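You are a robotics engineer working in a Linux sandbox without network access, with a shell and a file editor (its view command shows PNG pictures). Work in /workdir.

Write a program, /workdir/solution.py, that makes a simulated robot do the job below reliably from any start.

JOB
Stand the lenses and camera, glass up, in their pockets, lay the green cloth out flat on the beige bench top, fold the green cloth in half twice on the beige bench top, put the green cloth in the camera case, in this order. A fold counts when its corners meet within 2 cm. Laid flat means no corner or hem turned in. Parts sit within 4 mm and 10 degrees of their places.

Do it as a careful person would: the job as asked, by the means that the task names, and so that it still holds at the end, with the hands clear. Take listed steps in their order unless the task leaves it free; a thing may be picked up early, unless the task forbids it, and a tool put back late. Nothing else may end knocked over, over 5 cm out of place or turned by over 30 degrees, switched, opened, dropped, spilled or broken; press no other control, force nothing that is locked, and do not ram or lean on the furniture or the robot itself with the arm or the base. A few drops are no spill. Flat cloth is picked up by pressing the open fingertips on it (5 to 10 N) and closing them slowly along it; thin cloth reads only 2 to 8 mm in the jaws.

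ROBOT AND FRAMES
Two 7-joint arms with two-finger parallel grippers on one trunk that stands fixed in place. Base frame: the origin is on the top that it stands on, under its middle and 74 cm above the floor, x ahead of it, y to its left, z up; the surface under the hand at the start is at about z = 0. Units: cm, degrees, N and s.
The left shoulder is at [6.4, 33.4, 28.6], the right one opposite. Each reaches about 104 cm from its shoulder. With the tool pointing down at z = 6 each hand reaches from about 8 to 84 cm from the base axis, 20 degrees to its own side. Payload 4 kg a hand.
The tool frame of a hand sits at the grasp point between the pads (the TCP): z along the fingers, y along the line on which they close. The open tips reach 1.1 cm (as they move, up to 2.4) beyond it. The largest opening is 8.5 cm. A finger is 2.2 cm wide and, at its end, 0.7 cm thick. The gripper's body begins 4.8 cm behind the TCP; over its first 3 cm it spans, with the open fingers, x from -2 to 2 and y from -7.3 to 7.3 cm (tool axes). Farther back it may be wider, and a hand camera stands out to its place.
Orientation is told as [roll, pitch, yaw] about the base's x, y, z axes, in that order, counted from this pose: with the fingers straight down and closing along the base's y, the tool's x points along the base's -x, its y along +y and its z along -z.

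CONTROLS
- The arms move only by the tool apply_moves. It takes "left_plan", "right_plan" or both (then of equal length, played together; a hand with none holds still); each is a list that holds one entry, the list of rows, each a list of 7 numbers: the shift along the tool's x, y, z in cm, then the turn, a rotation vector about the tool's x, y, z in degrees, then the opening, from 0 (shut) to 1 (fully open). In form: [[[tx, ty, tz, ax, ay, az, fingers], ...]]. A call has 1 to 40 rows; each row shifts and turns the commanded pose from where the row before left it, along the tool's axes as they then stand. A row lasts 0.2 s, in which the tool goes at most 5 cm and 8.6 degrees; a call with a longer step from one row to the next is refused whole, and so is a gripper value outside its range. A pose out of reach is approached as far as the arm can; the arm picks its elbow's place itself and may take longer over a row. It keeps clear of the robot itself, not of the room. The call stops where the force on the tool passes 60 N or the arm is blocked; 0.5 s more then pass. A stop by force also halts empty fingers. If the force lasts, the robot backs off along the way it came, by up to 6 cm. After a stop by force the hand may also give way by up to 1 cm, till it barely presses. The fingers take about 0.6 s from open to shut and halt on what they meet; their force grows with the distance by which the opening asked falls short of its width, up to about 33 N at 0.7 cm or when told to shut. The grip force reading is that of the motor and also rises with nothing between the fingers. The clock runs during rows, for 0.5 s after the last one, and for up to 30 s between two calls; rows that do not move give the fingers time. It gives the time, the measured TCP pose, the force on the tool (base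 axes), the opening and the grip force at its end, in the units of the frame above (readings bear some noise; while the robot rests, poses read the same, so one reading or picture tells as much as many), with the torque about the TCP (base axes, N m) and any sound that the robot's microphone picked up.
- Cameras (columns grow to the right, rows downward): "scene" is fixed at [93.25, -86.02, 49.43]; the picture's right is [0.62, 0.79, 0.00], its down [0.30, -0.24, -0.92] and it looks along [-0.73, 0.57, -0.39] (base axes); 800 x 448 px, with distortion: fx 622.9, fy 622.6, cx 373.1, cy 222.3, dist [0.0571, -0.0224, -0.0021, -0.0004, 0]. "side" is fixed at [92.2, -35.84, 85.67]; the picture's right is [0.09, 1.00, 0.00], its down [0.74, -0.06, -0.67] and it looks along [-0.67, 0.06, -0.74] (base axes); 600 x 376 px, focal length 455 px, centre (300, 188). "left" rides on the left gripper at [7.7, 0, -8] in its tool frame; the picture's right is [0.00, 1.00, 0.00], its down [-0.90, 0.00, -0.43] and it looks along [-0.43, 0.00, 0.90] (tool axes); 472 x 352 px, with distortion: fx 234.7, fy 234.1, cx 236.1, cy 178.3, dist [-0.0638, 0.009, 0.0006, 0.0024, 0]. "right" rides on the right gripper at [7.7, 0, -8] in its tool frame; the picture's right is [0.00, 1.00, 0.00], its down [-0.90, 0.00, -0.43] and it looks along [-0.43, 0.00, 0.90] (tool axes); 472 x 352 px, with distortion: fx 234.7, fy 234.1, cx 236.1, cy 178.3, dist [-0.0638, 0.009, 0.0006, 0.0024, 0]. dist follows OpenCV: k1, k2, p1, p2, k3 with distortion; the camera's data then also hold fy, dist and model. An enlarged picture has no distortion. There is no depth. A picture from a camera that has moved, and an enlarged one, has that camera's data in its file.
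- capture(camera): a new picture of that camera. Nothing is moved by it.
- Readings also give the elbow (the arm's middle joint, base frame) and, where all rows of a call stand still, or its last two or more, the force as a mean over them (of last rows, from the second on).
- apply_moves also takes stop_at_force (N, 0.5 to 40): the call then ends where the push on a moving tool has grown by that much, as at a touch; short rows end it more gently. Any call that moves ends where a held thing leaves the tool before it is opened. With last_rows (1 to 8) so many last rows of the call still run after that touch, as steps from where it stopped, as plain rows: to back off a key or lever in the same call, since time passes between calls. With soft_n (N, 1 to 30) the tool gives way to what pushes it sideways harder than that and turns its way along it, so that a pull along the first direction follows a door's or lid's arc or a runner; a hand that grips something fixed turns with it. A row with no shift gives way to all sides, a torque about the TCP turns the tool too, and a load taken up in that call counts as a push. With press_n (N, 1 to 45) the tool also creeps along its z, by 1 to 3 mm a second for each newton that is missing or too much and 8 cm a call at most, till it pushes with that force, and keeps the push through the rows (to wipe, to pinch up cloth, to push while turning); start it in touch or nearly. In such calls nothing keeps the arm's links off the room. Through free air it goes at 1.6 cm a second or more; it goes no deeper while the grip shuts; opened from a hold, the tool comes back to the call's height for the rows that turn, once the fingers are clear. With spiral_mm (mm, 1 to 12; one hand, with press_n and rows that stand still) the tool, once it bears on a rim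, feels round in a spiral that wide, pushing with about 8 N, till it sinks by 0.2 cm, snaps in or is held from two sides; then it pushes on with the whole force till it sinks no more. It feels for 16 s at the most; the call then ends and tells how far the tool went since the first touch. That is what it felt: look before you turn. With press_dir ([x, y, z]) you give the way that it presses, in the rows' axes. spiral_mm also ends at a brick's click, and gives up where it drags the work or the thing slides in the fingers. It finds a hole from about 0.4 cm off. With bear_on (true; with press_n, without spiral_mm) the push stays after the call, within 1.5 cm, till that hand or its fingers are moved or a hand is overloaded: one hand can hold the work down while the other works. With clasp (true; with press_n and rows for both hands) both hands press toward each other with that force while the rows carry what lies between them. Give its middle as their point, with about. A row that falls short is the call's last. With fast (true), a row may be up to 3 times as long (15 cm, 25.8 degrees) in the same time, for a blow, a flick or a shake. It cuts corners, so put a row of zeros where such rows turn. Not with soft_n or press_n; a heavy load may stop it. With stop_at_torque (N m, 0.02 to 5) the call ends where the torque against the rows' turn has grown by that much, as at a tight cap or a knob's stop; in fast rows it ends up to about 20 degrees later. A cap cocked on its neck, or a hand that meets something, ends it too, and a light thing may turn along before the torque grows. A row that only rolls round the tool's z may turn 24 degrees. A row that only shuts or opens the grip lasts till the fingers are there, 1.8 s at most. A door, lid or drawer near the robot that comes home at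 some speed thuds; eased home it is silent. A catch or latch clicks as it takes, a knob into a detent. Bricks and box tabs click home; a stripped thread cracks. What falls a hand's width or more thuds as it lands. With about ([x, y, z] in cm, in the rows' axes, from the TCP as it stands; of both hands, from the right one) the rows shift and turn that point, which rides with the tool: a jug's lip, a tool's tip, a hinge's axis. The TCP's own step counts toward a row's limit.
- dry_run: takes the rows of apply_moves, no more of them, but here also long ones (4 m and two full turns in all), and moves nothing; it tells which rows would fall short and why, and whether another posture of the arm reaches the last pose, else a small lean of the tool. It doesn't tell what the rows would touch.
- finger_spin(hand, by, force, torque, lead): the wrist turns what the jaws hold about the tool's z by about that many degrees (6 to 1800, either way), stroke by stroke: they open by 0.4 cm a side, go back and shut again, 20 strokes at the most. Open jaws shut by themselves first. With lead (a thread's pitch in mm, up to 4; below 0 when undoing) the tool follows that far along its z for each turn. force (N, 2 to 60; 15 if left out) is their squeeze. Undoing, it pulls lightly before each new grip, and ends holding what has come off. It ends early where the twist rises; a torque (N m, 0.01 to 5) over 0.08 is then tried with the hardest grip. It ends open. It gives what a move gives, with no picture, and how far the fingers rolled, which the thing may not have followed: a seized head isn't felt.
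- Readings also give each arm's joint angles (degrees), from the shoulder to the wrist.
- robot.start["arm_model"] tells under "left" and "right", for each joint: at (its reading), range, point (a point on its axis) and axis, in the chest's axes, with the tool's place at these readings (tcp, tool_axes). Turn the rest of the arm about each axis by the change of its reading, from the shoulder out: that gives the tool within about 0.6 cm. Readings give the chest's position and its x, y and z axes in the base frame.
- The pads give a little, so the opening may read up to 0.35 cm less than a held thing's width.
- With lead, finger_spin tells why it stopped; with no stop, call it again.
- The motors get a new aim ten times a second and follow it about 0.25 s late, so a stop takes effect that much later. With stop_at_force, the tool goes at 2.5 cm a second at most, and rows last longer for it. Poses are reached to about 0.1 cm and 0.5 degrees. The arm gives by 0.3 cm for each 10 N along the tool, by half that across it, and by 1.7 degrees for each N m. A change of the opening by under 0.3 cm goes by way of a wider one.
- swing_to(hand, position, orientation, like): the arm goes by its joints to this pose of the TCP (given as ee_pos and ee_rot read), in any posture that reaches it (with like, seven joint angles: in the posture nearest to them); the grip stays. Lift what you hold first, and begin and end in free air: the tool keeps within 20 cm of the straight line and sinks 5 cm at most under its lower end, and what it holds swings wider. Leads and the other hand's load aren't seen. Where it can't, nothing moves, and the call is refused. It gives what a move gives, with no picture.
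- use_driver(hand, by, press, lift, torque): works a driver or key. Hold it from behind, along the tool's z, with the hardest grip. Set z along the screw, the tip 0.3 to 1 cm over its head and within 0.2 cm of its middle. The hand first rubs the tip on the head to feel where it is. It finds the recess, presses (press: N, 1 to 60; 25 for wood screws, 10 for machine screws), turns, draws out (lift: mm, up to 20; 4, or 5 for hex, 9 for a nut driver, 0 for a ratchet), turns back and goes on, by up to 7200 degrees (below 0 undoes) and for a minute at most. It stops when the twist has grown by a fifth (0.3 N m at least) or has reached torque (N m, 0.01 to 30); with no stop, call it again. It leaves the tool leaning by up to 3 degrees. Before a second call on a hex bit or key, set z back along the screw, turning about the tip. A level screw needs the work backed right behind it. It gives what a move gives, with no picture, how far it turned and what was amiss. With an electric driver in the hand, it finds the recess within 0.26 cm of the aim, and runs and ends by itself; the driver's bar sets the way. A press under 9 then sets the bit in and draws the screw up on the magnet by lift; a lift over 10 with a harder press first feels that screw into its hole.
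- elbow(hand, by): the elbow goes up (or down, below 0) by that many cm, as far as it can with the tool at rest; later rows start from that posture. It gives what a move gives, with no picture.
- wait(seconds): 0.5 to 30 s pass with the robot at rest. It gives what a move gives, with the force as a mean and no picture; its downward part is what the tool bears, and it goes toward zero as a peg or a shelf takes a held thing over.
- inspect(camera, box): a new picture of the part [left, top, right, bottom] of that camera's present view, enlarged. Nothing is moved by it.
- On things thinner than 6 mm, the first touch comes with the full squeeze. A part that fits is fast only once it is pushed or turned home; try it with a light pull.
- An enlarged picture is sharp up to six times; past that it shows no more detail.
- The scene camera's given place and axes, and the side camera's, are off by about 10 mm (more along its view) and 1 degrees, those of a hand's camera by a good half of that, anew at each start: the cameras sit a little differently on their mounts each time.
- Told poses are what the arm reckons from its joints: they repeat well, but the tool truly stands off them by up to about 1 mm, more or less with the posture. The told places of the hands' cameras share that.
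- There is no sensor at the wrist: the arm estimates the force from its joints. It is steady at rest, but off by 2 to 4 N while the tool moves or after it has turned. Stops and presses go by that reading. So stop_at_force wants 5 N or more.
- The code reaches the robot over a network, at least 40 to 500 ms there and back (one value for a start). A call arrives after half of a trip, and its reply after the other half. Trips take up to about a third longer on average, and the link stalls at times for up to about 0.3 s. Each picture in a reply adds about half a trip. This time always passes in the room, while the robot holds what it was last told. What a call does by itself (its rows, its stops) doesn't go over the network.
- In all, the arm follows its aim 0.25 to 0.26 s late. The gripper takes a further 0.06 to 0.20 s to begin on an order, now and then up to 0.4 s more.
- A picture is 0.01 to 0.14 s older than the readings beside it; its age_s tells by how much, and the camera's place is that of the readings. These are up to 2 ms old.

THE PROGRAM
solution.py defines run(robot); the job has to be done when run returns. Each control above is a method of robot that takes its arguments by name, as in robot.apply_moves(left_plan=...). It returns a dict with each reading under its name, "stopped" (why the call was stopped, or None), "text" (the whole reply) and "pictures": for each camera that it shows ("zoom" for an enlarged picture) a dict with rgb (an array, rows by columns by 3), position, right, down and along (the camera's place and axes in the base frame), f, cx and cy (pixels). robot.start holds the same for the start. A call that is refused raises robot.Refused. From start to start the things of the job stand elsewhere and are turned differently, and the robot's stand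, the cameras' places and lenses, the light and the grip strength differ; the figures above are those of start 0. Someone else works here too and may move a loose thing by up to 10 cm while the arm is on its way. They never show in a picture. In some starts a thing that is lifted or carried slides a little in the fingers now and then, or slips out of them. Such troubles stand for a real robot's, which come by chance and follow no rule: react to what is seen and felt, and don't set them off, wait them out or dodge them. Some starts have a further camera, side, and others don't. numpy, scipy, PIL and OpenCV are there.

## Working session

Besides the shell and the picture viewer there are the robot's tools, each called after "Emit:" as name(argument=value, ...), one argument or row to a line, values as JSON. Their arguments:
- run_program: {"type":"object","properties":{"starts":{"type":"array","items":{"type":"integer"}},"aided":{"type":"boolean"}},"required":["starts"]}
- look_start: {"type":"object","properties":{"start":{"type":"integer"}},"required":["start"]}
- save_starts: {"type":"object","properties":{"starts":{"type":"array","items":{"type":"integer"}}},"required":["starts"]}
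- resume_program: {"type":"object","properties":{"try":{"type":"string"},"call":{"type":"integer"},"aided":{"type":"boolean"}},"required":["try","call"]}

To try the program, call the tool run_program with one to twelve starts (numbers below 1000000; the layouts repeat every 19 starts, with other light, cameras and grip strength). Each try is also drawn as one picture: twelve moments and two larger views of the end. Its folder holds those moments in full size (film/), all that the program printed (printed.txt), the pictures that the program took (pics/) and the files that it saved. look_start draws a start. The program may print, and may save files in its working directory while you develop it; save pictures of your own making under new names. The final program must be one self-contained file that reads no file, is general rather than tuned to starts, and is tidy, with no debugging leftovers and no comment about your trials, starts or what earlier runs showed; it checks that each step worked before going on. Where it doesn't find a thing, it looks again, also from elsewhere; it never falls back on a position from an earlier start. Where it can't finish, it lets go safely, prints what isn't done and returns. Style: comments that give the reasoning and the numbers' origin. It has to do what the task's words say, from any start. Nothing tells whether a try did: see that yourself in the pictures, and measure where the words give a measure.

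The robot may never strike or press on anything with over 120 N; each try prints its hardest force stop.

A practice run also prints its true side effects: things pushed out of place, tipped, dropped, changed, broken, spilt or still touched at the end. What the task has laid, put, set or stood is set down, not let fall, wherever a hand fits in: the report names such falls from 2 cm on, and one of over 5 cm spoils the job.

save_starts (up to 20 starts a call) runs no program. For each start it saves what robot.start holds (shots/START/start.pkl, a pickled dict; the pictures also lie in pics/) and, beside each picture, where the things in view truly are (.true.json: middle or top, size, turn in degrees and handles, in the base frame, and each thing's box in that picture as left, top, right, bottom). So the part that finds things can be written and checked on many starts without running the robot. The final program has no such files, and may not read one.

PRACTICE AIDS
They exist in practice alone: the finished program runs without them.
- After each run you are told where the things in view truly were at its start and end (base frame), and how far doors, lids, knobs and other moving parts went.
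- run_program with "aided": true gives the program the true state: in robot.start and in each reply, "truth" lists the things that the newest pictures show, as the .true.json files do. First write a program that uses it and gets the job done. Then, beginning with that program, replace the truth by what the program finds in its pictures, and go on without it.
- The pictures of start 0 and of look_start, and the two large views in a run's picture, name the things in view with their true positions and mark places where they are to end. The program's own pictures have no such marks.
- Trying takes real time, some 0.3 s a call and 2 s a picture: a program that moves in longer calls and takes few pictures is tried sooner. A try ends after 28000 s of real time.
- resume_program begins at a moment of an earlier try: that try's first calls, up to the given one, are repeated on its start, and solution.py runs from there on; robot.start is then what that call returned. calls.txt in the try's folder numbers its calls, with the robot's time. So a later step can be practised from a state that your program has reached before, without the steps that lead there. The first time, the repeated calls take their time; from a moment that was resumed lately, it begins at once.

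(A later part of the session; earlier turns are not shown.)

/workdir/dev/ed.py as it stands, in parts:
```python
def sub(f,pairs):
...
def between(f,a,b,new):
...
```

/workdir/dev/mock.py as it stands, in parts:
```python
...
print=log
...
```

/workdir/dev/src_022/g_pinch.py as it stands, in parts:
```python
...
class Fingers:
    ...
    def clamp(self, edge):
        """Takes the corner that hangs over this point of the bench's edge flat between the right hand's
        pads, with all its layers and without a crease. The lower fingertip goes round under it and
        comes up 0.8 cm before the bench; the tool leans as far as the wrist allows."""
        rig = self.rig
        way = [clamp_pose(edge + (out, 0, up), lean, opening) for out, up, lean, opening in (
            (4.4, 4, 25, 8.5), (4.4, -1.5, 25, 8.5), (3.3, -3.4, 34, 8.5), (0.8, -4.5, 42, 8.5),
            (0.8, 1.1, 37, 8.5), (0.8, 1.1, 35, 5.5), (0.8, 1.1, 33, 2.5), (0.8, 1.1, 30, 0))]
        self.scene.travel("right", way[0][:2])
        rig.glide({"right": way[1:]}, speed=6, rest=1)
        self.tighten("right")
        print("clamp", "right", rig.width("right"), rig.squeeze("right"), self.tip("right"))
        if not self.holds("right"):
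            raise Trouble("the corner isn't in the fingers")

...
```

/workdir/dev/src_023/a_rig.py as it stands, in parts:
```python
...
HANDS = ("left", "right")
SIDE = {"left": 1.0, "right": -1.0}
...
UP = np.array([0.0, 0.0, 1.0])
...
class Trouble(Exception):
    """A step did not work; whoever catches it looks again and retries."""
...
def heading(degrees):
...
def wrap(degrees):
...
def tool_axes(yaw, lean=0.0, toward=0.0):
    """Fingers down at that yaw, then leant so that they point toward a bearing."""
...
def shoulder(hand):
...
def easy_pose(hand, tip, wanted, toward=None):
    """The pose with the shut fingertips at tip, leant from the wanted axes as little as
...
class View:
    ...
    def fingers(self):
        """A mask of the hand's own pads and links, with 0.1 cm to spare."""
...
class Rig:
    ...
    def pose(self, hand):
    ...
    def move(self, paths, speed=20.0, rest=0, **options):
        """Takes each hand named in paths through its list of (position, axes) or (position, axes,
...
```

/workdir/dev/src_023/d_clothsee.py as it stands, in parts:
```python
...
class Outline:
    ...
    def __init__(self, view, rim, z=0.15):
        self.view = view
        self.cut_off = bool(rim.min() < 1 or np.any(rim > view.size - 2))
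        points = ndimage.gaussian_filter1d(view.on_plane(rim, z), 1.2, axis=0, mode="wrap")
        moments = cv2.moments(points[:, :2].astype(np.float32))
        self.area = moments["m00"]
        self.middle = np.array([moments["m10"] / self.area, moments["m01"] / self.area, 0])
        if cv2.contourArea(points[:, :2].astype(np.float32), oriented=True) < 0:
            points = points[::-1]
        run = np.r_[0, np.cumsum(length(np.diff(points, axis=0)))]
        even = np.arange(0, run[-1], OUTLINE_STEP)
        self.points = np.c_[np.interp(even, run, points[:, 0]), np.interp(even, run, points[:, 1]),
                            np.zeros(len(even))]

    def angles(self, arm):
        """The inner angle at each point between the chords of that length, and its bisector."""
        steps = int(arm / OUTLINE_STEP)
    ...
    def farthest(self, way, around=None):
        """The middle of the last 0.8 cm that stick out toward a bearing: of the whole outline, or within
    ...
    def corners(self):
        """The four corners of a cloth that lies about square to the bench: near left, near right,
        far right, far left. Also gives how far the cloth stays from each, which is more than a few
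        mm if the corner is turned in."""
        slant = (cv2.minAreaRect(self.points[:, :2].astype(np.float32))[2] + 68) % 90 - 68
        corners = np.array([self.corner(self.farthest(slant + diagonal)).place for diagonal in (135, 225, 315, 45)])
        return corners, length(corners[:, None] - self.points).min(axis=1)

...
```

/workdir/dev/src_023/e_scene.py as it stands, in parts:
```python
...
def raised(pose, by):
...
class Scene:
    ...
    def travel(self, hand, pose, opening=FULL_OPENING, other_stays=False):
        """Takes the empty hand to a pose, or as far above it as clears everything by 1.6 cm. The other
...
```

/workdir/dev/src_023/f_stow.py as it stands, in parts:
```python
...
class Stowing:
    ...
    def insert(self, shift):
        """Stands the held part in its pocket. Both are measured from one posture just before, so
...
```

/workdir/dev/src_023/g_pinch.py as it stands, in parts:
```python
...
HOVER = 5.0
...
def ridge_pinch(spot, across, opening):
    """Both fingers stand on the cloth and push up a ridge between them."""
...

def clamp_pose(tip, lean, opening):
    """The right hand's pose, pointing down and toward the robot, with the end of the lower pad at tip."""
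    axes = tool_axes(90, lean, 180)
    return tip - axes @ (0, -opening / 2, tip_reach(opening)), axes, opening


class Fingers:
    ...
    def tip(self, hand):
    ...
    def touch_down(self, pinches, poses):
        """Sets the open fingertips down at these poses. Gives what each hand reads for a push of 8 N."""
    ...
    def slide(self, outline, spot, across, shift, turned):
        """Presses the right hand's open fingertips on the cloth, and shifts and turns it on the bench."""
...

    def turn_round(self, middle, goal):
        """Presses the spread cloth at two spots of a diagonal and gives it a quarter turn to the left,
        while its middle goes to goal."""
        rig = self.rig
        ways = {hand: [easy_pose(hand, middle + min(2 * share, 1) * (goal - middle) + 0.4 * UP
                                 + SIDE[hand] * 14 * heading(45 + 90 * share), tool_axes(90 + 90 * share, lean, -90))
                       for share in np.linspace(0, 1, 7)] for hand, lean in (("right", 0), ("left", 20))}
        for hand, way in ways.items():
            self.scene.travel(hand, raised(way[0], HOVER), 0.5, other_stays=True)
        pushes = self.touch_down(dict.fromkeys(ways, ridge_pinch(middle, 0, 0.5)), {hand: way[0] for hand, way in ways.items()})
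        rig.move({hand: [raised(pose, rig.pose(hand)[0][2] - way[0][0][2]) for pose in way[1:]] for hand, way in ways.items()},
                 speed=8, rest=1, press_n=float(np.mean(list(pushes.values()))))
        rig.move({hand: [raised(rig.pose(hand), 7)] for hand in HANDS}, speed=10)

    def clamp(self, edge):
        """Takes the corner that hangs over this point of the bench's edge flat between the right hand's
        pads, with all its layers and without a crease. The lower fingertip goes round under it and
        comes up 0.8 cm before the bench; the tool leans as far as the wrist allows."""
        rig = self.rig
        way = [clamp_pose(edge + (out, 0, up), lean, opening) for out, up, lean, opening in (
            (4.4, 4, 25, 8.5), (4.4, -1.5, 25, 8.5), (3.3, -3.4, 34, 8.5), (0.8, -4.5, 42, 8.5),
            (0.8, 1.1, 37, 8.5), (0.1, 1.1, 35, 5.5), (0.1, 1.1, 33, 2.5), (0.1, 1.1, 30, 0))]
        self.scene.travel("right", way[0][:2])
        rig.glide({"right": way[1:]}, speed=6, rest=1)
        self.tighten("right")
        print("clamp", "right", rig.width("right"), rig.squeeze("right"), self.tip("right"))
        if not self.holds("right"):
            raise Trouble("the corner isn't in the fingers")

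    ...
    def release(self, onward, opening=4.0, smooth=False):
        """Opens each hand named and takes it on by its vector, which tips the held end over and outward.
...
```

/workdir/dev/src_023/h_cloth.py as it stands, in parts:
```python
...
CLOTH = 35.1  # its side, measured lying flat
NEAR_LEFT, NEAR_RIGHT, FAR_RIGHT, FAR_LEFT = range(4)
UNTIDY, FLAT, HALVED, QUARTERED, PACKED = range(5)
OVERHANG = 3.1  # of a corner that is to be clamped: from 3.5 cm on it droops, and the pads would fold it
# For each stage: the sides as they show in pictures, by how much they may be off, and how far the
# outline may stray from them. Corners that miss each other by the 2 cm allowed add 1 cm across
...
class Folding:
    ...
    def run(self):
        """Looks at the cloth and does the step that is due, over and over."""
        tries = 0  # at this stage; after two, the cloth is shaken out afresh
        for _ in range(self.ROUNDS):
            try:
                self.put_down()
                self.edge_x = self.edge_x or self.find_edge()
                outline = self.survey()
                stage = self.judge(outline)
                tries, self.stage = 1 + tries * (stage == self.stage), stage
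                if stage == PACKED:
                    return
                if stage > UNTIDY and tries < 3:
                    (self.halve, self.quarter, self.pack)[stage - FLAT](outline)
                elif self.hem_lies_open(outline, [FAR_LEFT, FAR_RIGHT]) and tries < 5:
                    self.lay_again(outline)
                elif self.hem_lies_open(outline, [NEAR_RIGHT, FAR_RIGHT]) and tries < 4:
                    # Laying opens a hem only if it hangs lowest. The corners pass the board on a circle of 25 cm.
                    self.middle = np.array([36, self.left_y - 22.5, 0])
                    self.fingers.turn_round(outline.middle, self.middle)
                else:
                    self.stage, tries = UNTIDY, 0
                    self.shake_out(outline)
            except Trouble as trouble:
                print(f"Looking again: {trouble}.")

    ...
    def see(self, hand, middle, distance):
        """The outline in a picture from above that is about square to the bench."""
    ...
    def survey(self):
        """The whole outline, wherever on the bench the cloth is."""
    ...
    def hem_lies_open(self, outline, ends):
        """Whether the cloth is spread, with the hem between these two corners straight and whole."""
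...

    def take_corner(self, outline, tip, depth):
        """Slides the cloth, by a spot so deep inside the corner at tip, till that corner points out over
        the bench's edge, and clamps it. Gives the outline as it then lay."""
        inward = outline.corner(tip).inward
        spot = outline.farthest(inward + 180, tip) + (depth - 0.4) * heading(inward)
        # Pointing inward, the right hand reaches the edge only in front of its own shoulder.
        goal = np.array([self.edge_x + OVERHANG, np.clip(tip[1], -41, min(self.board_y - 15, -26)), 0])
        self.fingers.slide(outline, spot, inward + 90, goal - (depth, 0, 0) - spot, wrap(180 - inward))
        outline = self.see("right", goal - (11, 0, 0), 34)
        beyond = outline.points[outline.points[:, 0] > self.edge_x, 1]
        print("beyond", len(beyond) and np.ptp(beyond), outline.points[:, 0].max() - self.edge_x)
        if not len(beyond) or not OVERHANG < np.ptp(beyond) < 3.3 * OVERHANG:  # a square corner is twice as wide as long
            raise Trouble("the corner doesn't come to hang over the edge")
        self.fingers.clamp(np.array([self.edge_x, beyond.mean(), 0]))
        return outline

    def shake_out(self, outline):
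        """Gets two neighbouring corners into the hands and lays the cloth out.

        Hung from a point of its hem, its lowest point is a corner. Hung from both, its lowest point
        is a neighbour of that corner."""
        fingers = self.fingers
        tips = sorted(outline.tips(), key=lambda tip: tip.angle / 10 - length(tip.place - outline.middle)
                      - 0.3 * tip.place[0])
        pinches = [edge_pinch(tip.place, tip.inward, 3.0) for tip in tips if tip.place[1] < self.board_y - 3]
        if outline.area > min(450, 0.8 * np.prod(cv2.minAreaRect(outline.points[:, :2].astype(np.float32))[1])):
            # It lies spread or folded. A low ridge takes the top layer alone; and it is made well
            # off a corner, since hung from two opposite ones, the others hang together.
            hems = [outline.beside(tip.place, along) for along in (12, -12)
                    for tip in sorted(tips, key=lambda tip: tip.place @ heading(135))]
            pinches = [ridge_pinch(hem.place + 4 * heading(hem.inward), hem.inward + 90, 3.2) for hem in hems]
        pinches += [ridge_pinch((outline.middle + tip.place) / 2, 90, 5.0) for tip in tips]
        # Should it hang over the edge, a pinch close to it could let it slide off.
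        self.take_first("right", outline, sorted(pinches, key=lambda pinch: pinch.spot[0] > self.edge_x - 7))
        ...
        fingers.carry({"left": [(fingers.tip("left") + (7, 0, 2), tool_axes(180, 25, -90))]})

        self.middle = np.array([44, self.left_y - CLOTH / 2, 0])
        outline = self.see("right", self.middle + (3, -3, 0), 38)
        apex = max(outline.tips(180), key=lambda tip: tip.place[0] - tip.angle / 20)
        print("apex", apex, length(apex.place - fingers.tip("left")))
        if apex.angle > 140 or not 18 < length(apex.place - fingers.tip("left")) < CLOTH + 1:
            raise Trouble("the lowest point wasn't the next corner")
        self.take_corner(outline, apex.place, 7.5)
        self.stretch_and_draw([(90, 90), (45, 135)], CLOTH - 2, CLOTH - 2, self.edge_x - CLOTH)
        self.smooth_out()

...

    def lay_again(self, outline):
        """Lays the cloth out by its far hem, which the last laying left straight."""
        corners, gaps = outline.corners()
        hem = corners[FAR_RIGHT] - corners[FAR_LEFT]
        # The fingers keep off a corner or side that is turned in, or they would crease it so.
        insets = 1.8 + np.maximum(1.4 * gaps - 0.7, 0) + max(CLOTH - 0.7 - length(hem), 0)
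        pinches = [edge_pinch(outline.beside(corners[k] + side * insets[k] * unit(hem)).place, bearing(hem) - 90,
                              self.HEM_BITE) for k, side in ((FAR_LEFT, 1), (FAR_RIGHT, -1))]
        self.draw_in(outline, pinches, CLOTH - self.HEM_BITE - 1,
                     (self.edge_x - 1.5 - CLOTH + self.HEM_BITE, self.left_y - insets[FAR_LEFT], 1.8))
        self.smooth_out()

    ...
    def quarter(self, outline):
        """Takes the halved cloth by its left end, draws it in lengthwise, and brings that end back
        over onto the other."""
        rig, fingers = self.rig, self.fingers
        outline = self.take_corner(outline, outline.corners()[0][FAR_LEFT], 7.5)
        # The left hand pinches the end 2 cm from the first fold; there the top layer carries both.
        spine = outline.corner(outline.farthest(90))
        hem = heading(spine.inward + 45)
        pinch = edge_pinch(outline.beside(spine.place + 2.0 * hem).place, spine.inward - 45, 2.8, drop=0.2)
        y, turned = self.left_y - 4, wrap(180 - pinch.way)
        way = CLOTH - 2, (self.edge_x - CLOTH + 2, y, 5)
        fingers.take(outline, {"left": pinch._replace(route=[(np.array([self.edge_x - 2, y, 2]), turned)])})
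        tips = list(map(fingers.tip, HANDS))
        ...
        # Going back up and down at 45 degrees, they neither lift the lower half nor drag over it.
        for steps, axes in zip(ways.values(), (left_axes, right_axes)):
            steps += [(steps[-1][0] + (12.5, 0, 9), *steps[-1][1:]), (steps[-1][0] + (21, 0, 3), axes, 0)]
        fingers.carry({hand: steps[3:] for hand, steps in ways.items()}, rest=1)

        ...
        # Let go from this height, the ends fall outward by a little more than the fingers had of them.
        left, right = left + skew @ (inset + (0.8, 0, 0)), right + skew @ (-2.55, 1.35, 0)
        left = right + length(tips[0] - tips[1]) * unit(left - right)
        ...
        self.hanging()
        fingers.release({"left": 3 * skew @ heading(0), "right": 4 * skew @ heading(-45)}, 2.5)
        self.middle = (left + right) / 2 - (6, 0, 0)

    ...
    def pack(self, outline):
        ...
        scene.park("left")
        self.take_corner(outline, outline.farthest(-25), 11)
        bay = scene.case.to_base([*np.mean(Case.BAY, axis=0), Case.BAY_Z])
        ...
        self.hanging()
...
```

```bash
cd /workdir/dev && for s in 124 126 127 135 136; do grep -B22 'SURVEY turn' ../runs/023_start$s/log.txt | grep -E 'SURVEY|apply l.* r ' | sed -E 's/gaps.*wav//' | cut -c1-200; echo; done; grep -h -A2 '^beyond' ../runs/023_start*/log.txt | python3 -c "
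import sys,numpy as np
L=sys.stdin.read().split('\n')
R=[]
for i,l in enumerate(L):
    if l.startswith('beyond') and L[i+1].startswith('CLAMP'):
        m=L[i+2]; k=np.array(eval(m[6:m.index(']]')+2])); e=float(L[i+1].split('[')[1].split()[0]); k=k[k[:,0]>e-1]
        R.append((len(k),float(l.split()[1]),float(l.split()[2]),np.hypot(k[:,0]-e,k[:,2]).max()))
for r in sorted(R): print('%d w%.1f x%.1f t%.1f |'%r,end=' ')
"; cat mk.sh; sed -n 1,200p ../src/e_scene.py
```

```text
   #147 307s/807 apply l [ 22.44 -25.32   3.89] F[ 1. -7.  1.] w0.15 g44 el[21.  6. 57.] r [ 22.25 -58.35   4.13] F[1. 2. 2.] w0.15 g44 el[ 16. -52.  65.] 
   #148 310s/819 apply l [ 17.38 -25.03  11.33] F[ 1. -2.  2.] w3.96 g0 el[15.  9. 62.] r [ 17.29 -58.61  10.36] F[0. 0. 0.] w4.05 g0 el[  9. -46.  68.] 
SURVEY shake_out -> 1 miss 49.8 area 1257  1.11 [[19.3, -25.1], [19.1, -60.7], [55.3, -60.2], [54.9, -24.7]]
   #155 330s/845 apply l [ 47.66 -32.03   3.37] F[ 0. -1.  1.] w0.56 g0 el[33.  4. 43.] r [ 27.86 -52.72   3.49] F[-0. -0.  1.] w0.52 g0 el[ 21. -49.  64.] 
   #158 338s/886 apply l [ 26.18 -36.57   2.69] F[0. 1. 7.] w0.56 g0 el[16. -3. 48.] r [ 45.91 -57.15   2.55] F[-4. -1. 10.] w0.52 g0 el[ 25. -57.  57.] 
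   #159 339s/889 apply l [ 26.03 -36.41   9.21] F[0. 0. 0.] w0.56 g0 el[15. -2. 51.] r [ 45.81 -57.04   9.15] F[ 0. -0.  0.] w0.52 g0 el[ 22. -55.  61.] 
SURVEY turn -> 1 miss 49.6 area 1249  0.71 [[18.6, -29.4], [18.1, -64.2], [53.2, -65.8], [54.2, -30.0]]

   #149 346s/885 apply l [ 61.28 -18.21  39.25] F[-1. -3. -0.] w0.17 g38 el[30. 15. 58.] r [ 62.05 -48.66  39.53] F[-1.  0.  0.] w0.13 g26 el[ 32. -39.  61.] 
   #151 355s/924 apply l [ 22.18 -18.82   4.05] F[ 2. -7.  2.] w0.17 g38 el[22.  5. 56.] r [ 22.31 -51.37   4.06] F[1. 1. 1.] w0.07 g25 el[ 20. -50.  65.] 
   #152 359s/934 apply l [ 17.17 -18.25  10.89] F[-0. -6.  0.] w3.96 g0 el[17. 11. 63.] r [ 17.39 -51.51  10.62] F[-0.  0.  0.] w3.99 g0 el[ 13. -44.  69.] 
SURVEY shake_out -> 1 miss 49.2 area 1237  0.96 [[16.3, -17.7], [19.1, -52.0], [55.1, -48.9], [51.9, -13.9]]
   #158 379s/955 apply l [ 45.76 -22.1    3.39] F[ 1. -3.  1.] w0.43 g0 el[34. 11. 51.] r [ 26.66 -43.01   3.33] F[ 2. -2.  1.] w0.53 g0 el[ 26. -45.  64.] 
   #161 388s/976 apply l [ 26.19 -28.68   2.61] F[2. 1. 6.] w0.43 g0 el[16.  1. 54.] r [ 45.77 -49.49   2.49] F[-1. -1.  8.] w0.36 g0 el[ 28. -52.  59.] 
   #162 390s/979 apply l [ 26.02 -28.6    9.24] F[ 0. -1. -2.] w0.43 g0 el[14.  4. 58.] r [ 45.74 -49.35   9.19] F[ 2. -1.  0.] w0.40 g0 el[ 24. -51.  62.] 
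SURVEY turn -> 1 miss 48.8 area 1235  0.98 [[17.8, -22.7], [19.3, -57.8], [53.9, -56.8], [52.7, -21.0]]

   #265 657s/1850 apply l [ 61.19 -25.42  39.02] F[ 2. -2.  1.] w0.16 g39 el[29. 13. 57.] r [ 62.02 -52.01  39.49] F[ 0.  2. -1.] w0.16 g38 el[ 31. -40.  61.] 
   #267 668s/1889 apply l [ 21.97 -25.48   4.12] F[ 5. -2.  0.] w0.16 g39 el[20.  6. 57.] r [ 22.09 -56.27   4.2 ] F[ 2.  2. -0.] w0.16 g40 el[ 18. -50.  65.] 
   #268 671s/1897 apply l [ 16.91 -25.07  11.33] F[ 2.  1. -2.] w3.96 g0 el[15.  9. 62.] r [ 17.14 -56.4   10.4 ] F[ 1. -0. -1.] w3.96 g0 el[ 12. -44.  69.] 
SURVEY shake_out -> 0 miss 44.3 area 1088  1.52 [[17.1, -24.6], [17.7, -57.7], [53.8, -57.3], [52.1, -26.5]]
   #275 692s/1918 apply l [ 45.33 -31.21   3.37] F[ 1.  0. -1.] w0.48 g0 el[32.  5. 46.] r [ 25.76 -52.06   3.52] F[2. 0. 2.] w0.52 g0 el[ 22. -48.  64.] 
   #278 700s/1943 apply l [ 26.09 -36.33   2.61] F[2. 2. 4.] w0.48 g0 el[15. -3. 48.] r [ 45.81 -57.06   2.49] F[-1. -1.  8.] w0.48 g0 el[ 27. -54.  58.] 
   #279 702s/1947 apply l [ 26.04 -36.28   9.26] F[ 0. -1.  0.] w0.48 g0 el[15. -2. 51.] r [ 45.82 -56.89   9.07] F[ 2.  1. -1.] w0.52 g0 el[ 24. -52.  62.] 
SURVEY turn -> 0 miss 44.4 area 1059  1.72 [[21.2, -29.5], [17.5, -63.0], [51.0, -64.8], [51.8, -29.6]]

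   #148 307s/775 apply l [ 61.24 -25.35  39.14] F[-0. -2. -2.] w0.15 g32 el[29. 13. 57.] r [ 62.19 -52.29  39.52] F[ 4.  0. -1.] w0.21 g15 el[ 32. -41.  61.] 
   #150 318s/824 apply l [ 22.12 -25.35   3.97] F[-1. -2. -0.] w0.15 g31 el[20.  6. 57.] r [ 22.34 -58.94   4.2 ] F[-2. -0.  0.] w0.21 g15 el[ 16. -51.  65.] 
   #151 321s/836 apply l [ 17.14 -25.17  11.36] F[-1. -2. -1.] w4.05 g0 el[15. 10. 62.] r [ 17.39 -58.96  10.34] F[-1.  0. -1.] w4.01 g0 el[ 10. -45.  69.] 
SURVEY shake_out -> 1 miss 50.1 area 1246  0.91 [[20.5, -25.7], [17.8, -60.4], [53.2, -63.8], [56.0, -28.8]]
   #157 339s/860 apply l [ 47.3  -34.28   3.35] F[-1. -1. -1.] w0.47 g0 el[33.  3. 41.] r [ 27.56 -54.95   3.52] F[-1. -1.  1.] w0.40 g0 el[ 21. -50.  64.] 
   #160 347s/901 apply l [ 26.19 -36.55   2.45] F[1. 0. 6.] w0.51 g0 el[18. -3. 48.] r [ 45.86 -56.97   2.51] F[-5. -1.  9.] w0.40 g0 el[ 26. -55.  58.] 
   #161 348s/905 apply l [ 26.12 -36.38   8.82] F[ 0. -1. -2.] w0.47 g0 el[17. -1. 51.] r [ 45.85 -56.88   9.22] F[-5. -0. -1.] w0.40 g0 el[ 23. -53.  62.] 
SURVEY turn -> 1 miss 49.9 area 1238  1.00 [[19.8, -28.3], [16.4, -63.3], [50.7, -66.4], [54.9, -31.7]]

   #181 401s/939 apply l [ 61.5  -18.25  39.23] F[ 3. -2. -2.] w0.21 g32 el[30. 15. 58.] r [ 62.27 -46.18  39.43] F[-2. -2.  2.] w0.12 g33 el[ 32. -37.  61.] 
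   #183 411s/978 apply l [ 22.43 -18.86   4.35] F[ 4. -9. -2.] w0.21 g33 el[23.  5. 55.] r [ 22.79 -49.79   3.95] F[ 2.  8. -1.] w0.12 g33 el[ 23. -48.  64.] 
   #184 416s/987 apply l [ 17.33 -18.11  10.78] F[ 2. -5. -2.] w4.00 g0 el[18. 11. 62.] r [ 17.95 -50.01  10.54] F[ 1.  1. -2.] w4.00 g0 el[ 16. -43.  68.] 
SURVEY shake_out -> 0 miss 44.3 area 1055  0.77 [[20.8, -17.2], [20.6, -48.2], [56.0, -48.6], [54.8, -18.6]]
   #190 434s/1007 apply l [ 48.24 -22.79   3.36] F[ 1. -4. -0.] w0.53 g0 el[35. 11. 49.] r [ 28.74 -43.58   3.46] F[ 0.  1. -1.] w0.48 g0 el[ 27. -41.  64.] 
   #193 443s/1037 apply l [ 26.17 -28.57   2.67] F[ 2. -1.  5.] w0.48 g0 el[17.  2. 54.] r [ 45.79 -49.43   2.54] F[-0.  2.  5.] w0.48 g0 el[ 29. -49.  60.] 
   #194 444s/1040 apply l [ 26.07 -28.51   9.17] F[ 1. -4. -1.] w0.53 g0 el[15.  4. 58.] r [ 45.76 -49.28   9.17] F[ 2.  2. -2.] w0.48 g0 el[ 25. -48.  63.] 
SURVEY turn -> 0 miss 43.9 area 1063  0.74 [[21.0, -22.7], [19.0, -55.5], [50.1, -57.9], [51.7, -22.6]]

1 w3.9 x1.7 t1.8 | 1 w4.2 x1.6 t1.8 | 1 w4.8 x2.0 t2.0 | 1 w5.4 x2.5 t2.5 | 1 w5.5 x2.2 t2.4 | 1 w5.8 x1.6 t2.4 | 1 w5.9 x2.2 t2.4 | 1 w6.1 x2.6 t2.6 | 1 w6.2 x2.2 t2.9 | 1 w6.5 x1.8 t3.1 | 1 w6.6 x3.2 t3.3 | 1 w6.7 x2.1 t2.9 | 1 w6.8 x0.8 t2.8 | 1 w6.8 x2.5 t2.6 | 1 w6.9 x1.9 t3.0 | 1 w7.1 x2.5 t3.0 | 1 w7.4 x1.9 t3.2 | 1 w7.5 x2.0 t3.2 | 1 w7.5 x2.0 t3.3 | 1 w8.8 x1.5 t3.7 | 2 w6.5 x2.0 t2.8 | 2 w6.7 x2.6 t3.2 | 2 w6.7 x3.0 t3.1 | 2 w6.7 x2.8 t3.3 | 2 w6.8 x3.2 t3.1 | 2 w6.9 x3.1 t3.3 | 2 w6.9 x2.9 t3.1 | 2 w7.0 x2.7 t3.1 | 2 w7.0 x2.8 t3.0 | 2 w7.1 x3.1 t3.2 | 2 w7.1 x3.2 t3.2 | 2 w7.2 x2.7 t3.0 | 2 w7.2 x2.7 t3.2 | 2 w7.3 x2.7 t3.0 | 2 w7.3 x3.2 t3.2 | 2 w7.3 x2.9 t3.1 | 2 w7.3 x2.1 t2.7 | 2 w7.5 x2.7 t3.0 | 2 w7.5 x2.3 t3.1 | 2 w7.5 x2.9 t3.0 | 2 w7.6 x3.0 t3.0 | 2 w7.7 x3.4 t3.2 |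 2 w8.8 x1.9 t2.8 | 4 w6.9 x3.2 t3.2 | 4 w6.9 x3.0 t2.9 | 4 w7.0 x3.0 t2.9 | 4 w7.2 x3.0 t3.0 | 4 w7.2 x3.1 t3.0 | 4 w7.4 x3.1 t3.0 | 4 w7.4 x3.0 t2.8 | 4 w7.5 x3.1 t3.0 | 4 w7.6 x3.1 t3.0 | 4 w7.7 x3.0 t3.4 | 4 w7.7 x3.2 t3.0 | 4 w8.0 x2.9 t3.1 | 4 w8.4 x2.8 t3.1 | #!/bin/bash
# mk.sh "CY LAY" "CY LAY" [from-pattern]
export OMP_NUM_THREADS=1; cd /workdir/dev
(python3 mock.py $1 v >/tmp/m0.txt 2>&1) & (python3 mock.py $2 v >/tmp/m1.txt 2>&1); wait
for f in /tmp/m0.txt /tmp/m1.txt; do grep -v "^   #" $f | sed -E 's/^take.*\} /take /; s/np.float64//g; s/array//g' | cut -c1-260 | grep -v "^pinch\|^tail\|^apex\|^HELD\|^stret\|^take\|^beyond\|^clamp\|roll" | sed '/SURVEY pack/q' | sed -n "/${3:-SURVEY}/,\$p"; echo; done


# ---------------------------------------------------------------- what stands where

class Relief:
    """The heights of everything on the bench, on a raster."""

    LOW, HIGH, STEP = np.array([-15.0, -100.0]), np.array([95.0, 100.0]), 0.2

    def __init__(self, case, parts):
        grid = plane_grid(self.LOW, self.HIGH, self.STEP, 0)
        self.heights = case.height(grid).astype(np.float32)
        for part in sorted(parts, key=lambda part: np.vstack(part.bodies())[:, 2].max()):
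            corners = np.vstack(part.bodies())
            cv2.fillConvexPoly(self.heights, cv2.convexHull(self.cells(corners)[:, ::-1].copy()),
                               corners[:, 2].max())
        self.wall_y = case.board.origin[1] + 63  # on the left, at the bench's end
        self.widened = {}

    def cells(self, points):
        cells = np.round((points[..., :2] - self.LOW) / self.STEP).astype(np.int32)
        return np.clip(cells, 0, np.array(self.heights.shape, np.int32) - 1)

    def room(self, points, margin):
        """How far the lowest of these points is above whatever stands within margin of it."""
        if margin not in self.widened:
            size = 2 * round(margin / self.STEP) + 1
            self.widened[margin] = cv2.dilate(self.heights,
                                              cv2.getStructuringElement(cv2.MORPH_ELLIPSE, (size, size)))
        return (points[:, 2] - self.widened[margin][tuple(self.cells(points).T)]).min()

    def cramped(self, points):
        """Whether any of these points comes near the wall, the trunk or an arm's column."""
        columns = np.array([np.zeros(3), *map(shoulder, HANDS)])
        return points[:, 1].max() > self.wall_y - 3 or length((points[:, None] - columns)[..., :2]).min() < 8


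def posed(points, pose):
    return pose[0] + points @ pose[1].T


def raised(pose, by):
    return pose[0] + by * UP, pose[1]


def low_way(hand, start, end, points, relief, spare):
    """Poses from start to above end, just so high that these points, which ride with the tool,
    pass spare cm over and beside everything. The way bends round the arm's own column."""
    poses = between(hand, start, end, np.linspace(0, 1, 41))
    spokes = np.array([at_height(p - WRIST * axes[:, 2] - shoulder(hand), 0) for p, axes in poses])
    lack = np.maximum(min(length(spokes[0]), length(spokes[-1]), 32) - length(spokes), 0)
    poses = [(p + push, axes) for (p, axes), push in zip(poses, lack[:, None] * unit(spokes))]
    needed = [pose[0][2] + spare - relief.room(posed(points, pose), spare) for pose in poses]
    level = max((z for z, (p, _) in zip(needed, poses) if z > p[2]), default=0)
    return [(at_height(p, max(p[2], z)), axes)
            for z, (p, axes) in zip([level] * 6 + needed[-1:], poses[::8] + poses[-1:])]


class Scene:
    """What is known of the bench, and the ways across it."""

    def __init__(self, rig):
        self.rig = rig
        self.case = None
        self.parts = {}

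    def relief(self, without=None):
        return Relief(self.case, [part for name, part in self.parts.items() if name != without])

    def travel(self, hand, pose, opening=FULL_OPENING, other_stays=False):
        """Takes the empty hand to a pose, or as far above it as clears everything by 1.6 cm. The other
        arm makes way if it has to and its fingers are open."""
        rig, other = self.rig, OTHER[hand]
        if length(rig.pose(hand)[0] - pose[0]) + length(turn_between(rig.pose(hand)[1], pose[1])) < 1:
            return
        points = np.vstack([hand_skin(opening), hand_skin(round(rig.width(hand), 1))])
        relief = self.relief()
        p, axes = rig.pose(hand)
        way = [(p, axes)]
        if axes[2, 0] > 0.5 and axes[:, 2] @ unit(at_height(p - shoulder(hand), 0)) > 0.6:
            # A wrist that is bent back comes forward the way it went.
            way += low_way(hand, way[0], easy_pose(hand, p, tool_axes(easy_yaw(hand, p))), points, relief, 1.6)
        way += low_way(hand, way[-1], pose, points, relief, 1.6)
        if rig.opening[other] > 0 and not other_stays:
            balls = arm_balls(other, *rig.pose(other), rig.width(other))
            if min(clearance(arm_balls(hand, *step, opening), balls) for step in way[2:]) < 2:
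                self.park(other, other_stays=True)
        rig.glide({hand: way[1:2] + [(*step, opening) for step in way[2:]]}, rest=1)
        rig.raise_elbow(hand)

    def park(self, hand, other_stays=False):
        """Takes a hand to its own side, out of the other's way and sight."""
        y = self.case.origin[1]
        p = np.array([33, max(y + 50, 40) if hand == "left" else min(y - 45, -35), 36.0])
        self.travel(hand, (p, tool_axes(easy_yaw(hand, p))), other_stays=other_stays)

    def look_at(self, hand, target, distance, slant=0.0, toward=0.0, twist=0.0, points=None):
        self.travel(hand, viewpoint(hand, target, distance, slant, toward, twist))
        return self.rig.look(hand, points)

    def get_bearings(self):
        """Unwinds the wrists, finds the case, and calibrates each hand's camera on its foam."""
        rig = self.rig
        rig.swing("right", np.array([40, -45, 40.0]), tool_axes(180))
        rig.swing("left", np.array([43, 12, 40.0]), tool_axes(180))
        self.case = self.search_case("left")
        for hand in ("right", "left"):
            self.park(OTHER[hand])
            for _ in range(3):
                if self.calibrate(hand):
                    break
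                self.case = self.search_case(hand)
            else:
                raise Trouble(f"the {hand} camera's pictures of the case don't agree")

    def search_case(self, hand):
        first = 12 if self.case is None else self.case.origin[1]
        for y in (first, first - 15, first + 15):
            self.rig.glide({hand: [easy_pose(hand, np.array([43, y, 37.6]), tool_axes(180))]}, rest=1)
            case = find_case(self.rig.look(hand))
            if case:
                return case
        raise Trouble("the case isn't to be seen")

    def calibrate(self, hand):
        rig, strip = self.rig, self.case.strip()
        outward = bearing(strip.mean(axis=0) - shoulder(hand))
        views, pad_views = [], []
        for way in ((25, 22, outward + 90, -70), (34, 0, 0, 0), (25, 22, outward - 90, 70)):
            self.travel(hand, viewpoint(hand, strip.mean(axis=0), *way), 4.0)
            views.append(rig.look(hand, strip))
            pad_views.append(rig.look(hand, posed(box_points([0, 0, 0.5], [1.2, 3.8, 2.0]), rig.pose(hand))))
        rig.mount[hand][:] = 0
        case, share = fit_case(views, [find_strip(view, self.case) for view in views],
                               mounts=[rig.mount[hand]], pad_views=pad_views)
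        print("calibrated", hand, case.pose, share, rig.mount[hand])
        if share < 0.6:
            rig.mount[hand][:] = 0
            return False
        self.case = case
        return True

    def seat(self, name):
        """The part as it stands in its pocket."""
        return Part(name, self.case.pocket(name) + SHAPES[name][1] / 2 * UP, self.case.axes)

    def seated(self, name):
        """Whether the part was last seen in its pocket, inside the job's 4 mm and 10 degrees."""
        part = self.parts.get(name)
        return part is not None and length(part.middle - self.seat(name).middle) < 0.35 and part.tilt < 8

    def follow_case(self, case):
        """Takes a new measure of the case; what sits in its pockets has gone along."""
        seated = list(filter(self.seated, SHAPES))
        case.board = self.case.board
        self.case = case
        self.parts.update({name: self.seat(name) for name in seated})

    def measure_case(self, hand):
        """Finds the case again from above, also if it was moved. The grip stays."""
        rig = self.rig
        for enough in (0.87, 0.8, 0.7):  # the long sides alone make up 0.77
            strip = self.case.strip()
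            self.travel(hand, viewpoint(hand, strip.mean(axis=0), 27, 15, 180), rig.opening[hand])
            view = rig.look(hand, strip)
            case, share = max((fit_case([view], [guess], self.parts.values())
                               for guess in (self.case, find_strip(view, self.case))), key=lambda fit: fit[1])
            print("case", case.pose, share)
            if share > enough:
                return self.follow_case(case)
            self.follow_case(self.search_case(hand))
        raise Trouble("the pockets aren't to be seen")

    def check_pockets(self, hand):
        """Measures the parts believed to be in their pockets, and forgets those that aren't there."""
        self.rig.move({hand: [(*raised(self.rig.pose(hand), 2), FULL_OPENING)]})
        self.measure_case(hand)
        for name in list(filter(self.seated, SHAPES)):
            seat = self.seat(name)
            view = self.rig.look(hand, box_points(seat.middle + UP, 3.0))
            # Held upright and at the seat's height, one that leans or stands high shows off to one side.
            self.parts[name], share = refit_part(
                seat, view, self.hiding(view, seat),
                lambda part: 10 * np.r_[part.middle[2] - seat.middle[2], 2 * part.axis[:2]],
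                all_round(0.15), (0.15, 0.12))
            print("pocket", name, self.parts[name].middle - seat.middle, self.parts[name].tilt, share)
            if share < 0.72 or not self.seated(name):
                del self.parts[name]

    def hiding(self, view, part):
        """A mask of where the fingers, nearer parts or a pocket's walls hide this part."""
        distance = length(part.middle - view.eye)
        mask = view.fingers() | view.cover(
            body for other in self.parts.values() for body in other.bodies()
            if other.name != part.name and length(other.middle - view.eye) < distance)
        if within(self.case.to_own(part.middle), *Case.FOAM):
            points = part.to_base(1.15 * skin(part.name, 0.3)[0])
            if points[:, 2].min() < Case.FOAM_Z - 1:
                mask |= 1 - view.cover([points[points[:, 2] > Case.FOAM_Z + 0.3]])
        return mask
```

```bash
cd /workdir/dev && cat ed.py exp14.py
cat > /tmp/e.py <<'E'
import sys; sys.path.insert(0,'/workdir/dev')
from ed import *
between('g_pinch.py','    def turn_round','    def clamp','''    def turn_round(self, outline, goal, out):
        """Presses the spread cloth with both hands and gives it a quarter turn to the left, while its
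        middle goes to goal; then slides it so far out toward the bench's front, and back."""
        rig, middle = self.rig, outline.middle
        steps = [(middle + min(2 * share, 1) * (goal - middle), outline.slant + (92 - outline.slant) * share)
                 for share in np.linspace(0, 1, 7)]  # it lags by 2 degrees
        steps += [(goal + (out, 0, 0), 92)] * 5 + [(goal, 92)]
        ways = {hand: [easy_pose(hand, place + 0.4 * UP + SIDE[hand] * 13 * heading(20 + turned), tool_axes(90 + turned, lean, -90))
                       for place, turned in steps] for hand, lean in (("right", 0), ("left", 20))}
        for hand, way in ways.items():
            self.scene.travel(hand, raised(way[0], HOVER), 0.5, other_stays=True)
        pushes = self.touch_down(dict.fromkeys(ways, ridge_pinch(middle, 0, 0.5)), {hand: way[0] for hand, way in ways.items()})
        rig.move({hand: [raised(pose, rig.pose(hand)[0][2] - way[0][0][2]) for pose in way[1:]] for hand, way in ways.items()},
                 speed=10, rest=1, press_n=float(np.mean(list(pushes.values()))))
        rig.move({hand: [raised(rig.pose(hand), 7)] for hand in HANDS}, speed=10)

''')
sub('g_pinch.py',[("(0.1, 1.1, 35, 5.5), (0.1, 1.1, 33, 2.5), (0.1, 1.1, 30, 0)","(0.8, 1.1, 35, 5.5), (0.8, 1.1, 33, 2.5), (0.8, 1.1, 30, 0)")])
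sub('d_clothsee.py',[('''        slant = (cv2.minAreaRect(self.points[:, :2].astype(np.float32))[2] + 68) % 90 - 68
''',''),("self.farthest(slant + diagonal)","self.farthest(self.slant + diagonal)"),
('''                            np.zeros(len(even))]
''','''                            np.zeros(len(even))]
        _, self.extents, slant = cv2.minAreaRect(self.points[:, :2].astype(np.float32))
        self.slant = (slant + 68) % 90 - 68
''')])
between('h_cloth.py','    def take_corner','    def shake_out','''    def take_corner(self, outline, tip, depth, overhang):
        """Slides the cloth, by a spot so deep inside the corner at tip, till that corner stands out so far
        over the bench's edge, and clamps it. Gives the outline as it then lay."""
        inward = outline.corner(tip).inward
        corner = outline.farthest(inward + 180, tip) - 0.4 * heading(inward)
        # Pointing inward, the right hand reaches the edge only in front of its own shoulder.
        goal = np.array([self.edge_x + overhang, np.clip(tip[1], -41, min(self.board_y - 15, -26)), 0])
        for _ in range(3):
            spot = corner + depth * heading(inward)
            self.fingers.slide(outline, spot, inward + 90, goal - (depth, 0, 0) - spot, wrap(180 - inward))
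            outline = self.see("right", goal - (11, 0, 0), 34)
            corner, inward = outline.farthest(0) + (0.4, 0, 0), 180
            beyond = outline.points[outline.points[:, 0] > self.edge_x, 1]
            if len(beyond):  # it droops, so its length is told from its width at the edge
                corner = np.array([self.edge_x + np.ptp(beyond) / 2.25, beyond.mean(), 0])
            print("beyond", corner[0] - self.edge_x, outline.points[:, 0].max() - self.edge_x)
            if abs(corner[0] - goal[0]) < 0.17 * overhang:
                self.fingers.clamp(np.array([self.edge_x, corner[1], 0]))
                return outline
        raise Trouble("the corner doesn't come to hang over the edge")

''')
sub('h_cloth.py',[("self.take_corner(outline, apex.place, 7.5)","self.take_corner(outline, apex.place, 7.5, 2.9)"),
("[FAR_LEFT], 7.5)","[FAR_LEFT], 7.5, 3.6)"),("outline.farthest(-25), 11)","outline.farthest(-25), 11, 3.6)"),
("OVERHANG = 3.1  # of a corner that is to be clamped: from 3.5 cm on it droops, and the pads would fold it\n",""),
("(inset + (0.8, 0, 0)), right + skew @ (-2.55, 1.35, 0)","(inset + (1.3, 0, 0)), right + skew @ (-1.85, 1.8, 0)"),
('''        fingers.release({"left": 3 * skew @ heading(0), "right": 4 * skew @ heading(-45)}, 2.5)
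''','''        fingers.release({"left": 3 * skew @ heading(0)})
        fingers.release({"right": 4 * skew @ heading(-45)}, 2.5)
'''),
("0.8 * np.prod(cv2.minAreaRect(outline.points[:, :2].astype(np.float32))[1])","0.8 * np.prod(outline.extents)"),
('''                elif self.hem_lies_open(outline, [FAR_LEFT, FAR_RIGHT]) and tries < 5:
                    self.lay_again(outline)
                elif self.hem_lies_open(outline, [NEAR_RIGHT, FAR_RIGHT]) and tries < 4:
                    # Laying opens a hem only if it hangs lowest. The corners pass the board on a circle of 25 cm.
                    self.middle = np.array([36, self.left_y - 22.5, 0])
                    self.fingers.turn_round(outline.middle, self.middle)
''','''                elif outline.area > 0.8 * CLOTH ** 2 and tries < 2:
                    self.open_hems(outline)
                elif self.hem_lies_open(outline, [FAR_LEFT, FAR_RIGHT]) and tries < 4:
                    self.lay_again(outline)
'''),
('''    def lay_again(self''','''    def open_hems(self, outline):
        """Turns the spread cloth once round, and lets each hem hang over the bench's edge on the way."""
        for step in range(4):
            if step:
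                outline = self.survey()
            # The corners pass the board on a circle of 25 cm.
            self.middle = np.array([36, self.left_y - 22.5, 0])
            self.fingers.turn_round(outline, self.middle, (self.edge_x + 10 - CLOTH / 2 - 36) * (step < 3))

    def lay_again(self''')])
E
python3 /tmp/e.py; sed -n 1,200p mock.py
```

```text
def sub(f,pairs):
    f='/workdir/'+f; s=open(f).read()
    for a,b in pairs:
        assert s.count(a)==1,(f,a,s.count(a))
        s=s.replace(a,b)
    open(f,'w').write(s)
def between(f,a,b,new):
    f='/workdir/'+f; s=open(f).read(); i=s.index(a); j=s.index(b,i); open(f,'w').write(s[:i]+new+s[j:])

_G=Fingers
class Fingers(_G):
    def peek(self,hand='right',at=None):
        self.rig.look(hand,box_points(self.tip(hand)+UP if at is None else at,3.5)); cl()
    def clamp(self,edge):
        log('CLAMP',edge); cl()
        try: _G.clamp(self,edge)
        finally: self.peek()
_F=Folding
class Folding(_F):
    ROUNDS=30; last='heap'; n=0; m=0
    def hanging(self):
        f=self.fingers
        if self.last in('quarter','pack'): log('HELD',self.last,[f.tip(h).round(2).tolist() for h in HANDS]); f.peek()
    def corner_below(self,hand):
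        c=_F.corner_below(self,hand); log('corner',hand,c); cl(); return c
    def judge(self,o):
        s=_F.judge(self,o); t=cl(); c,g=o.corners(); k=np.array(t['own_corners']); D=np.sort(length(k[:,None]-k),axis=1)
        log('SURVEY',self.last,'->',s,'miss %.1f'%(D[:,1].max() if self.last=='halve' else D.max()),'area %.0f'%o.area,'gaps',g,'sides',length(c-np.roll(c,-1,0)),'wav %.2f'%o.waviness(c),c[:,:2].round(1).tolist())
        if self.last in('quarter',) and D.max()<7:
            i=length(c-k.mean(0)).argmin(); inward=bearing(o.middle-c[i]); q=at_height(c[i]+1.4*heading(inward),0)
            self.scene.look_at('right',q,20,45,inward,points=q+circle(4.5,0,12)); zoom(self.rig,o.middle,15,tag='quarter')
        if s==PACKED: s=0
        T=_t.time()-_T0
        if T>TMAX and s!=QUARTERED or s==0 and T>TMAX-(1000 if self.last in('quarter','pack') or not self.nearly_flat(o) else 600): raise SystemExit
        return s
def _w(n):
    def f(self,*a):
        Folding.last=n; return getattr(_F,n)(self,*a)
    setattr(Folding,n,f)
for n in 'shake_out lay_again halve quarter pack'.split(): _w(n)
def go(robot):
    global KEY
    for t in robot.start.get('truth',[]):
        if 'centre' in t: _TR[t['name']]=t
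    KEY=layout()
    rig=Rig(robot); scene=Scene(rig); scene.get_bearings(); f=Folding(scene)
    f.run(); log('END',f.stage)
TMAX=1900
# kinematic stand-in: checks that the cloth code runs, and its strain / clearance along every row
import sys,os; os.chdir('/tmp')
src=open('/workdir/solution.py').read(); exec(compile(src,'solution.py','exec'))
import builtins; P=builtins.print
CY=float(sys.argv[1]); LAY=int(sys.argv[2]); layout=lambda:LAY
def log(*a):
    if str(a[0]).startswith(('EXC','Look','VARI','END','SURV','The','Not','All')) or len(sys.argv)>3: P(*a[:4] if a[0]=='SURVEY' else a)
print=log
class R:
    class Refused(Exception): pass
    def __init__(s):
        s.p={'left':(np.array([33,41,36.]),tool_axes(190)),'right':(np.array([33,-54,36.]),tool_axes(140))}; s.w={h:8.5 for h in HANDS}
        pic=dict(rgb=np.zeros((352,472,3),np.uint8),f=235,cx=236,cy=176); s.pics={'left':pic,'right':pic,'zoom':pic}; s.start=s.st(); s.n=0
    def st(s):
        d=dict(stopped=None,text='',clock=0,pictures=s.pics)
        for h in HANDS: d.update({h+'_ee_pos':s.p[h][0],h+'_ee_rot':Rotation.from_matrix(s.p[h][1]@DOWN).as_euler('xyz',degrees=True),h+'_width':max(s.w[h],.25),h+'_force':np.zeros(3),h+'_elbow':[0,0,99],h+'_gripper_force':30})
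        return d
    def capture(s,**k): return s.st()
    inspect=capture
    def apply_moves(s,**k):
        n=len(next(v for a,v in k.items() if a.endswith('plan'))[0]); worst={h:0 for h in HANDS}; gap=99; room=99; s.n+=1; q={}
        for i in range(n):
            for h in HANDS:
                if h+'_plan' in k:
                    r=np.array(k[h+'_plan'][0][i]); p,a=s.p[h]; assert length(r[:3])<=5 and length(r[3:6])<=8.6,r
                    s.p[h]=p+a@r[:3],a@turn(r[3:6],length(r[3:6])); s.w[h]=r[6]*8.5
                    if strain(h,*s.p[h])>worst[h]: worst[h]=strain(h,*s.p[h]); q[h]=(s.p[h][0].round(),np.round(posture(h,*s.p[h])) if worst[h]<9 else None)
                    pts=posed(hand_skin(round(s.w[h],1)),s.p[h]); room=min(room,REL.room(pts+99*np.outer(pts[:,0]>58,UP),0.2))
            B=[arm_balls(h,*s.p[h],s.w[h]) for h in HANDS]; G=length(B[0][0][:,None]-B[1][0])-B[0][1][:,None]-B[1][1]
            if G.min()<gap: gap=G.min(); i0,i1=np.unravel_index(G.argmin(),G.shape); where=(int(i0),B[0][0][i0].round(),int(i1),B[1][0][i1].round(),s.p['left'][0].round(),lean_and_yaw(s.p['left'][1])[0].round())
        for h in HANDS:
            if h+'_plan' in k and s.w[h]==0 and abs(sum(r[5] for r in k[h+'_plan'][0]))>60: P('  roll',s.n,h,round(sum(r[5] for r in k[h+'_plan'][0])))
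        if max(worst.values())>1.02 or gap<2 or room<-0.1:
            import traceback
            P('  !',s.n,[f.name for f in traceback.extract_stack()[3:-4]][-4:],{h:(round(w,2),*q[h]) for h,w in worst.items() if w>1.02},'gap %.1f room %.1f'%(gap,room),where if gap<2 else '')
        return s.st()
Rig.look=_look
def gb(self):
    global REL
    self.case=Case(36.5,CY,0); self.parts={n:self.seat(n) for n in SHAPES}; REL=self.relief()
Scene.get_bearings=gb; Scene.check_pockets=Scene.measure_case=lambda s,h:s.travel(h,viewpoint(h,s.case.strip().mean(0),27,15,180)); Stowing.run=lambda s:None
front_edge=lambda *a:57.5
Outline.shift_in=lambda *a:np.zeros(3)
class FV:
    size=np.array([9999,9999])
    def on_plane(s,r,z): return np.c_[r-200,np.zeros(len(r))]
def poly(c):
    c=np.array(c,float)[:,:2]; return Outline(FV(),np.vstack([np.linspace(a,b,int(length(b-a)*10),endpoint=False) for a,b in zip(c,np.roll(c,-1,0))])+200)
S=dict(n=0,poly=[(15,CY-70),(30,CY-72),(40,CY-60),(22,CY-56)])
_rel=Fingers.release
def rel(self,hands,*a,**k):
    l,r=self.tip('left'),self.tip('right'); u=unit(at_height(r-l,0)); w=np.cross(UP,u); S['n']+=1; n=S['n']; m=(l+r)/2
    if len(hands)==1 and n>1: m=r; u=heading(-90); w=heading(0)
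    W,D=(33,35.1) if n==2 else (35.1,35.1) if n<4 else (35.1,17.4) if n==4 else (17.4,17.2)
    if n!=5: S['poly']=[l,r,l+20*u+27*w] if n==1 else [m+a*W/2*u+(b*D-1.6)*w for a,b in ((-1,0),(1,0),(1,1),(-1,1))]
    _rel(self,hands,*a,**k)
Fingers.release=rel
_see=Folding.see; Folding.outline_in=lambda *a:None
def see(self,hand,m,d):
    _see(self,hand,m,d)
    if hand=='left': t=self.fingers.tip('right'); return poly([t,t+(21,4,0),t+(27,12,0),t+(18,15,0)])
    return poly(S['poly'])
Folding.see=see
if hasattr(Fingers,'slide'):
    _sl=Fingers.slide
    def sl(self,o,spot,across,shift,turned):
        _sl(self,o,spot,across,shift,turned); S['poly']=[spot+shift+turn(UP,turned)@(at_height(q,0)-spot) for q in S['poly']]
    Fingers.slide=sl
    def cb(self,hand,*a):
        y=self.left_y; S['poly']=[(38.5,y),(38.5,y-17.5),(56,y-17.5),(56,y)]
        return np.array([56,y-17.5*(hand=='right'),0])
    Folding.corner_below=cb
Folding.spin=False; _j=Folding.judge
def jj(self,o):
    s=_j(self,o); self.forced=True; return s
Folding.judge=jj
if hasattr(Fingers,'turn_round'):
    _tr=Fingers.turn_round
    def tr(self,m,g): _tr(self,m,g); S['poly']=[turn(UP,90)@(at_height(q,0)-m)+g for q in S['poly']]
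    Fingers.turn_round=tr
zoom=lambda *a,**k:None
cl=lambda:dict(own_corners=np.zeros((4,3)))
Folding.ROUNDS=7
run(R())Traceback (most recent call last):
  File "/tmp/e.py", line 3, in <module>
    between('g_pinch.py','    def turn_round','    def clamp','''    def turn_round(self, outline, goal, out):
    ~~~~~~~^^^^^^^^^^^^^^^^^^^^^^^^^^^^^^^^^^^^^^^^^^^^^^^^^^^^^^^^^^^^^^^^^^^^^^^^^^^^^^^^^^^^^^^^^^^^^^^^^^^
            """Presses the spread cloth with both hands and gives it a quarter turn to the left, while its
            ^^^^^^^^^^^^^^^^^^^^^^^^^^^^^^^^^^^^^^^^^^^^^^^^^^^^^^^^^^^^^^^^^^^^^^^^^^^^^^^^^^^^^^^^^^^^^^
    ...<13 lines>...
    
    
    ''')
    ^^^^
  File "/workdir/dev/ed.py", line 8, in between
    f='/workdir/'+f; s=open(f).read(); i=s.index(a); j=s.index(b,i); open(f,'w').write(s[:i]+new+s[j:])
                       ~~~~^^^
FileNotFoundError: [Errno 2] No such file or directory: '/workdir/g_pinch.py'
```

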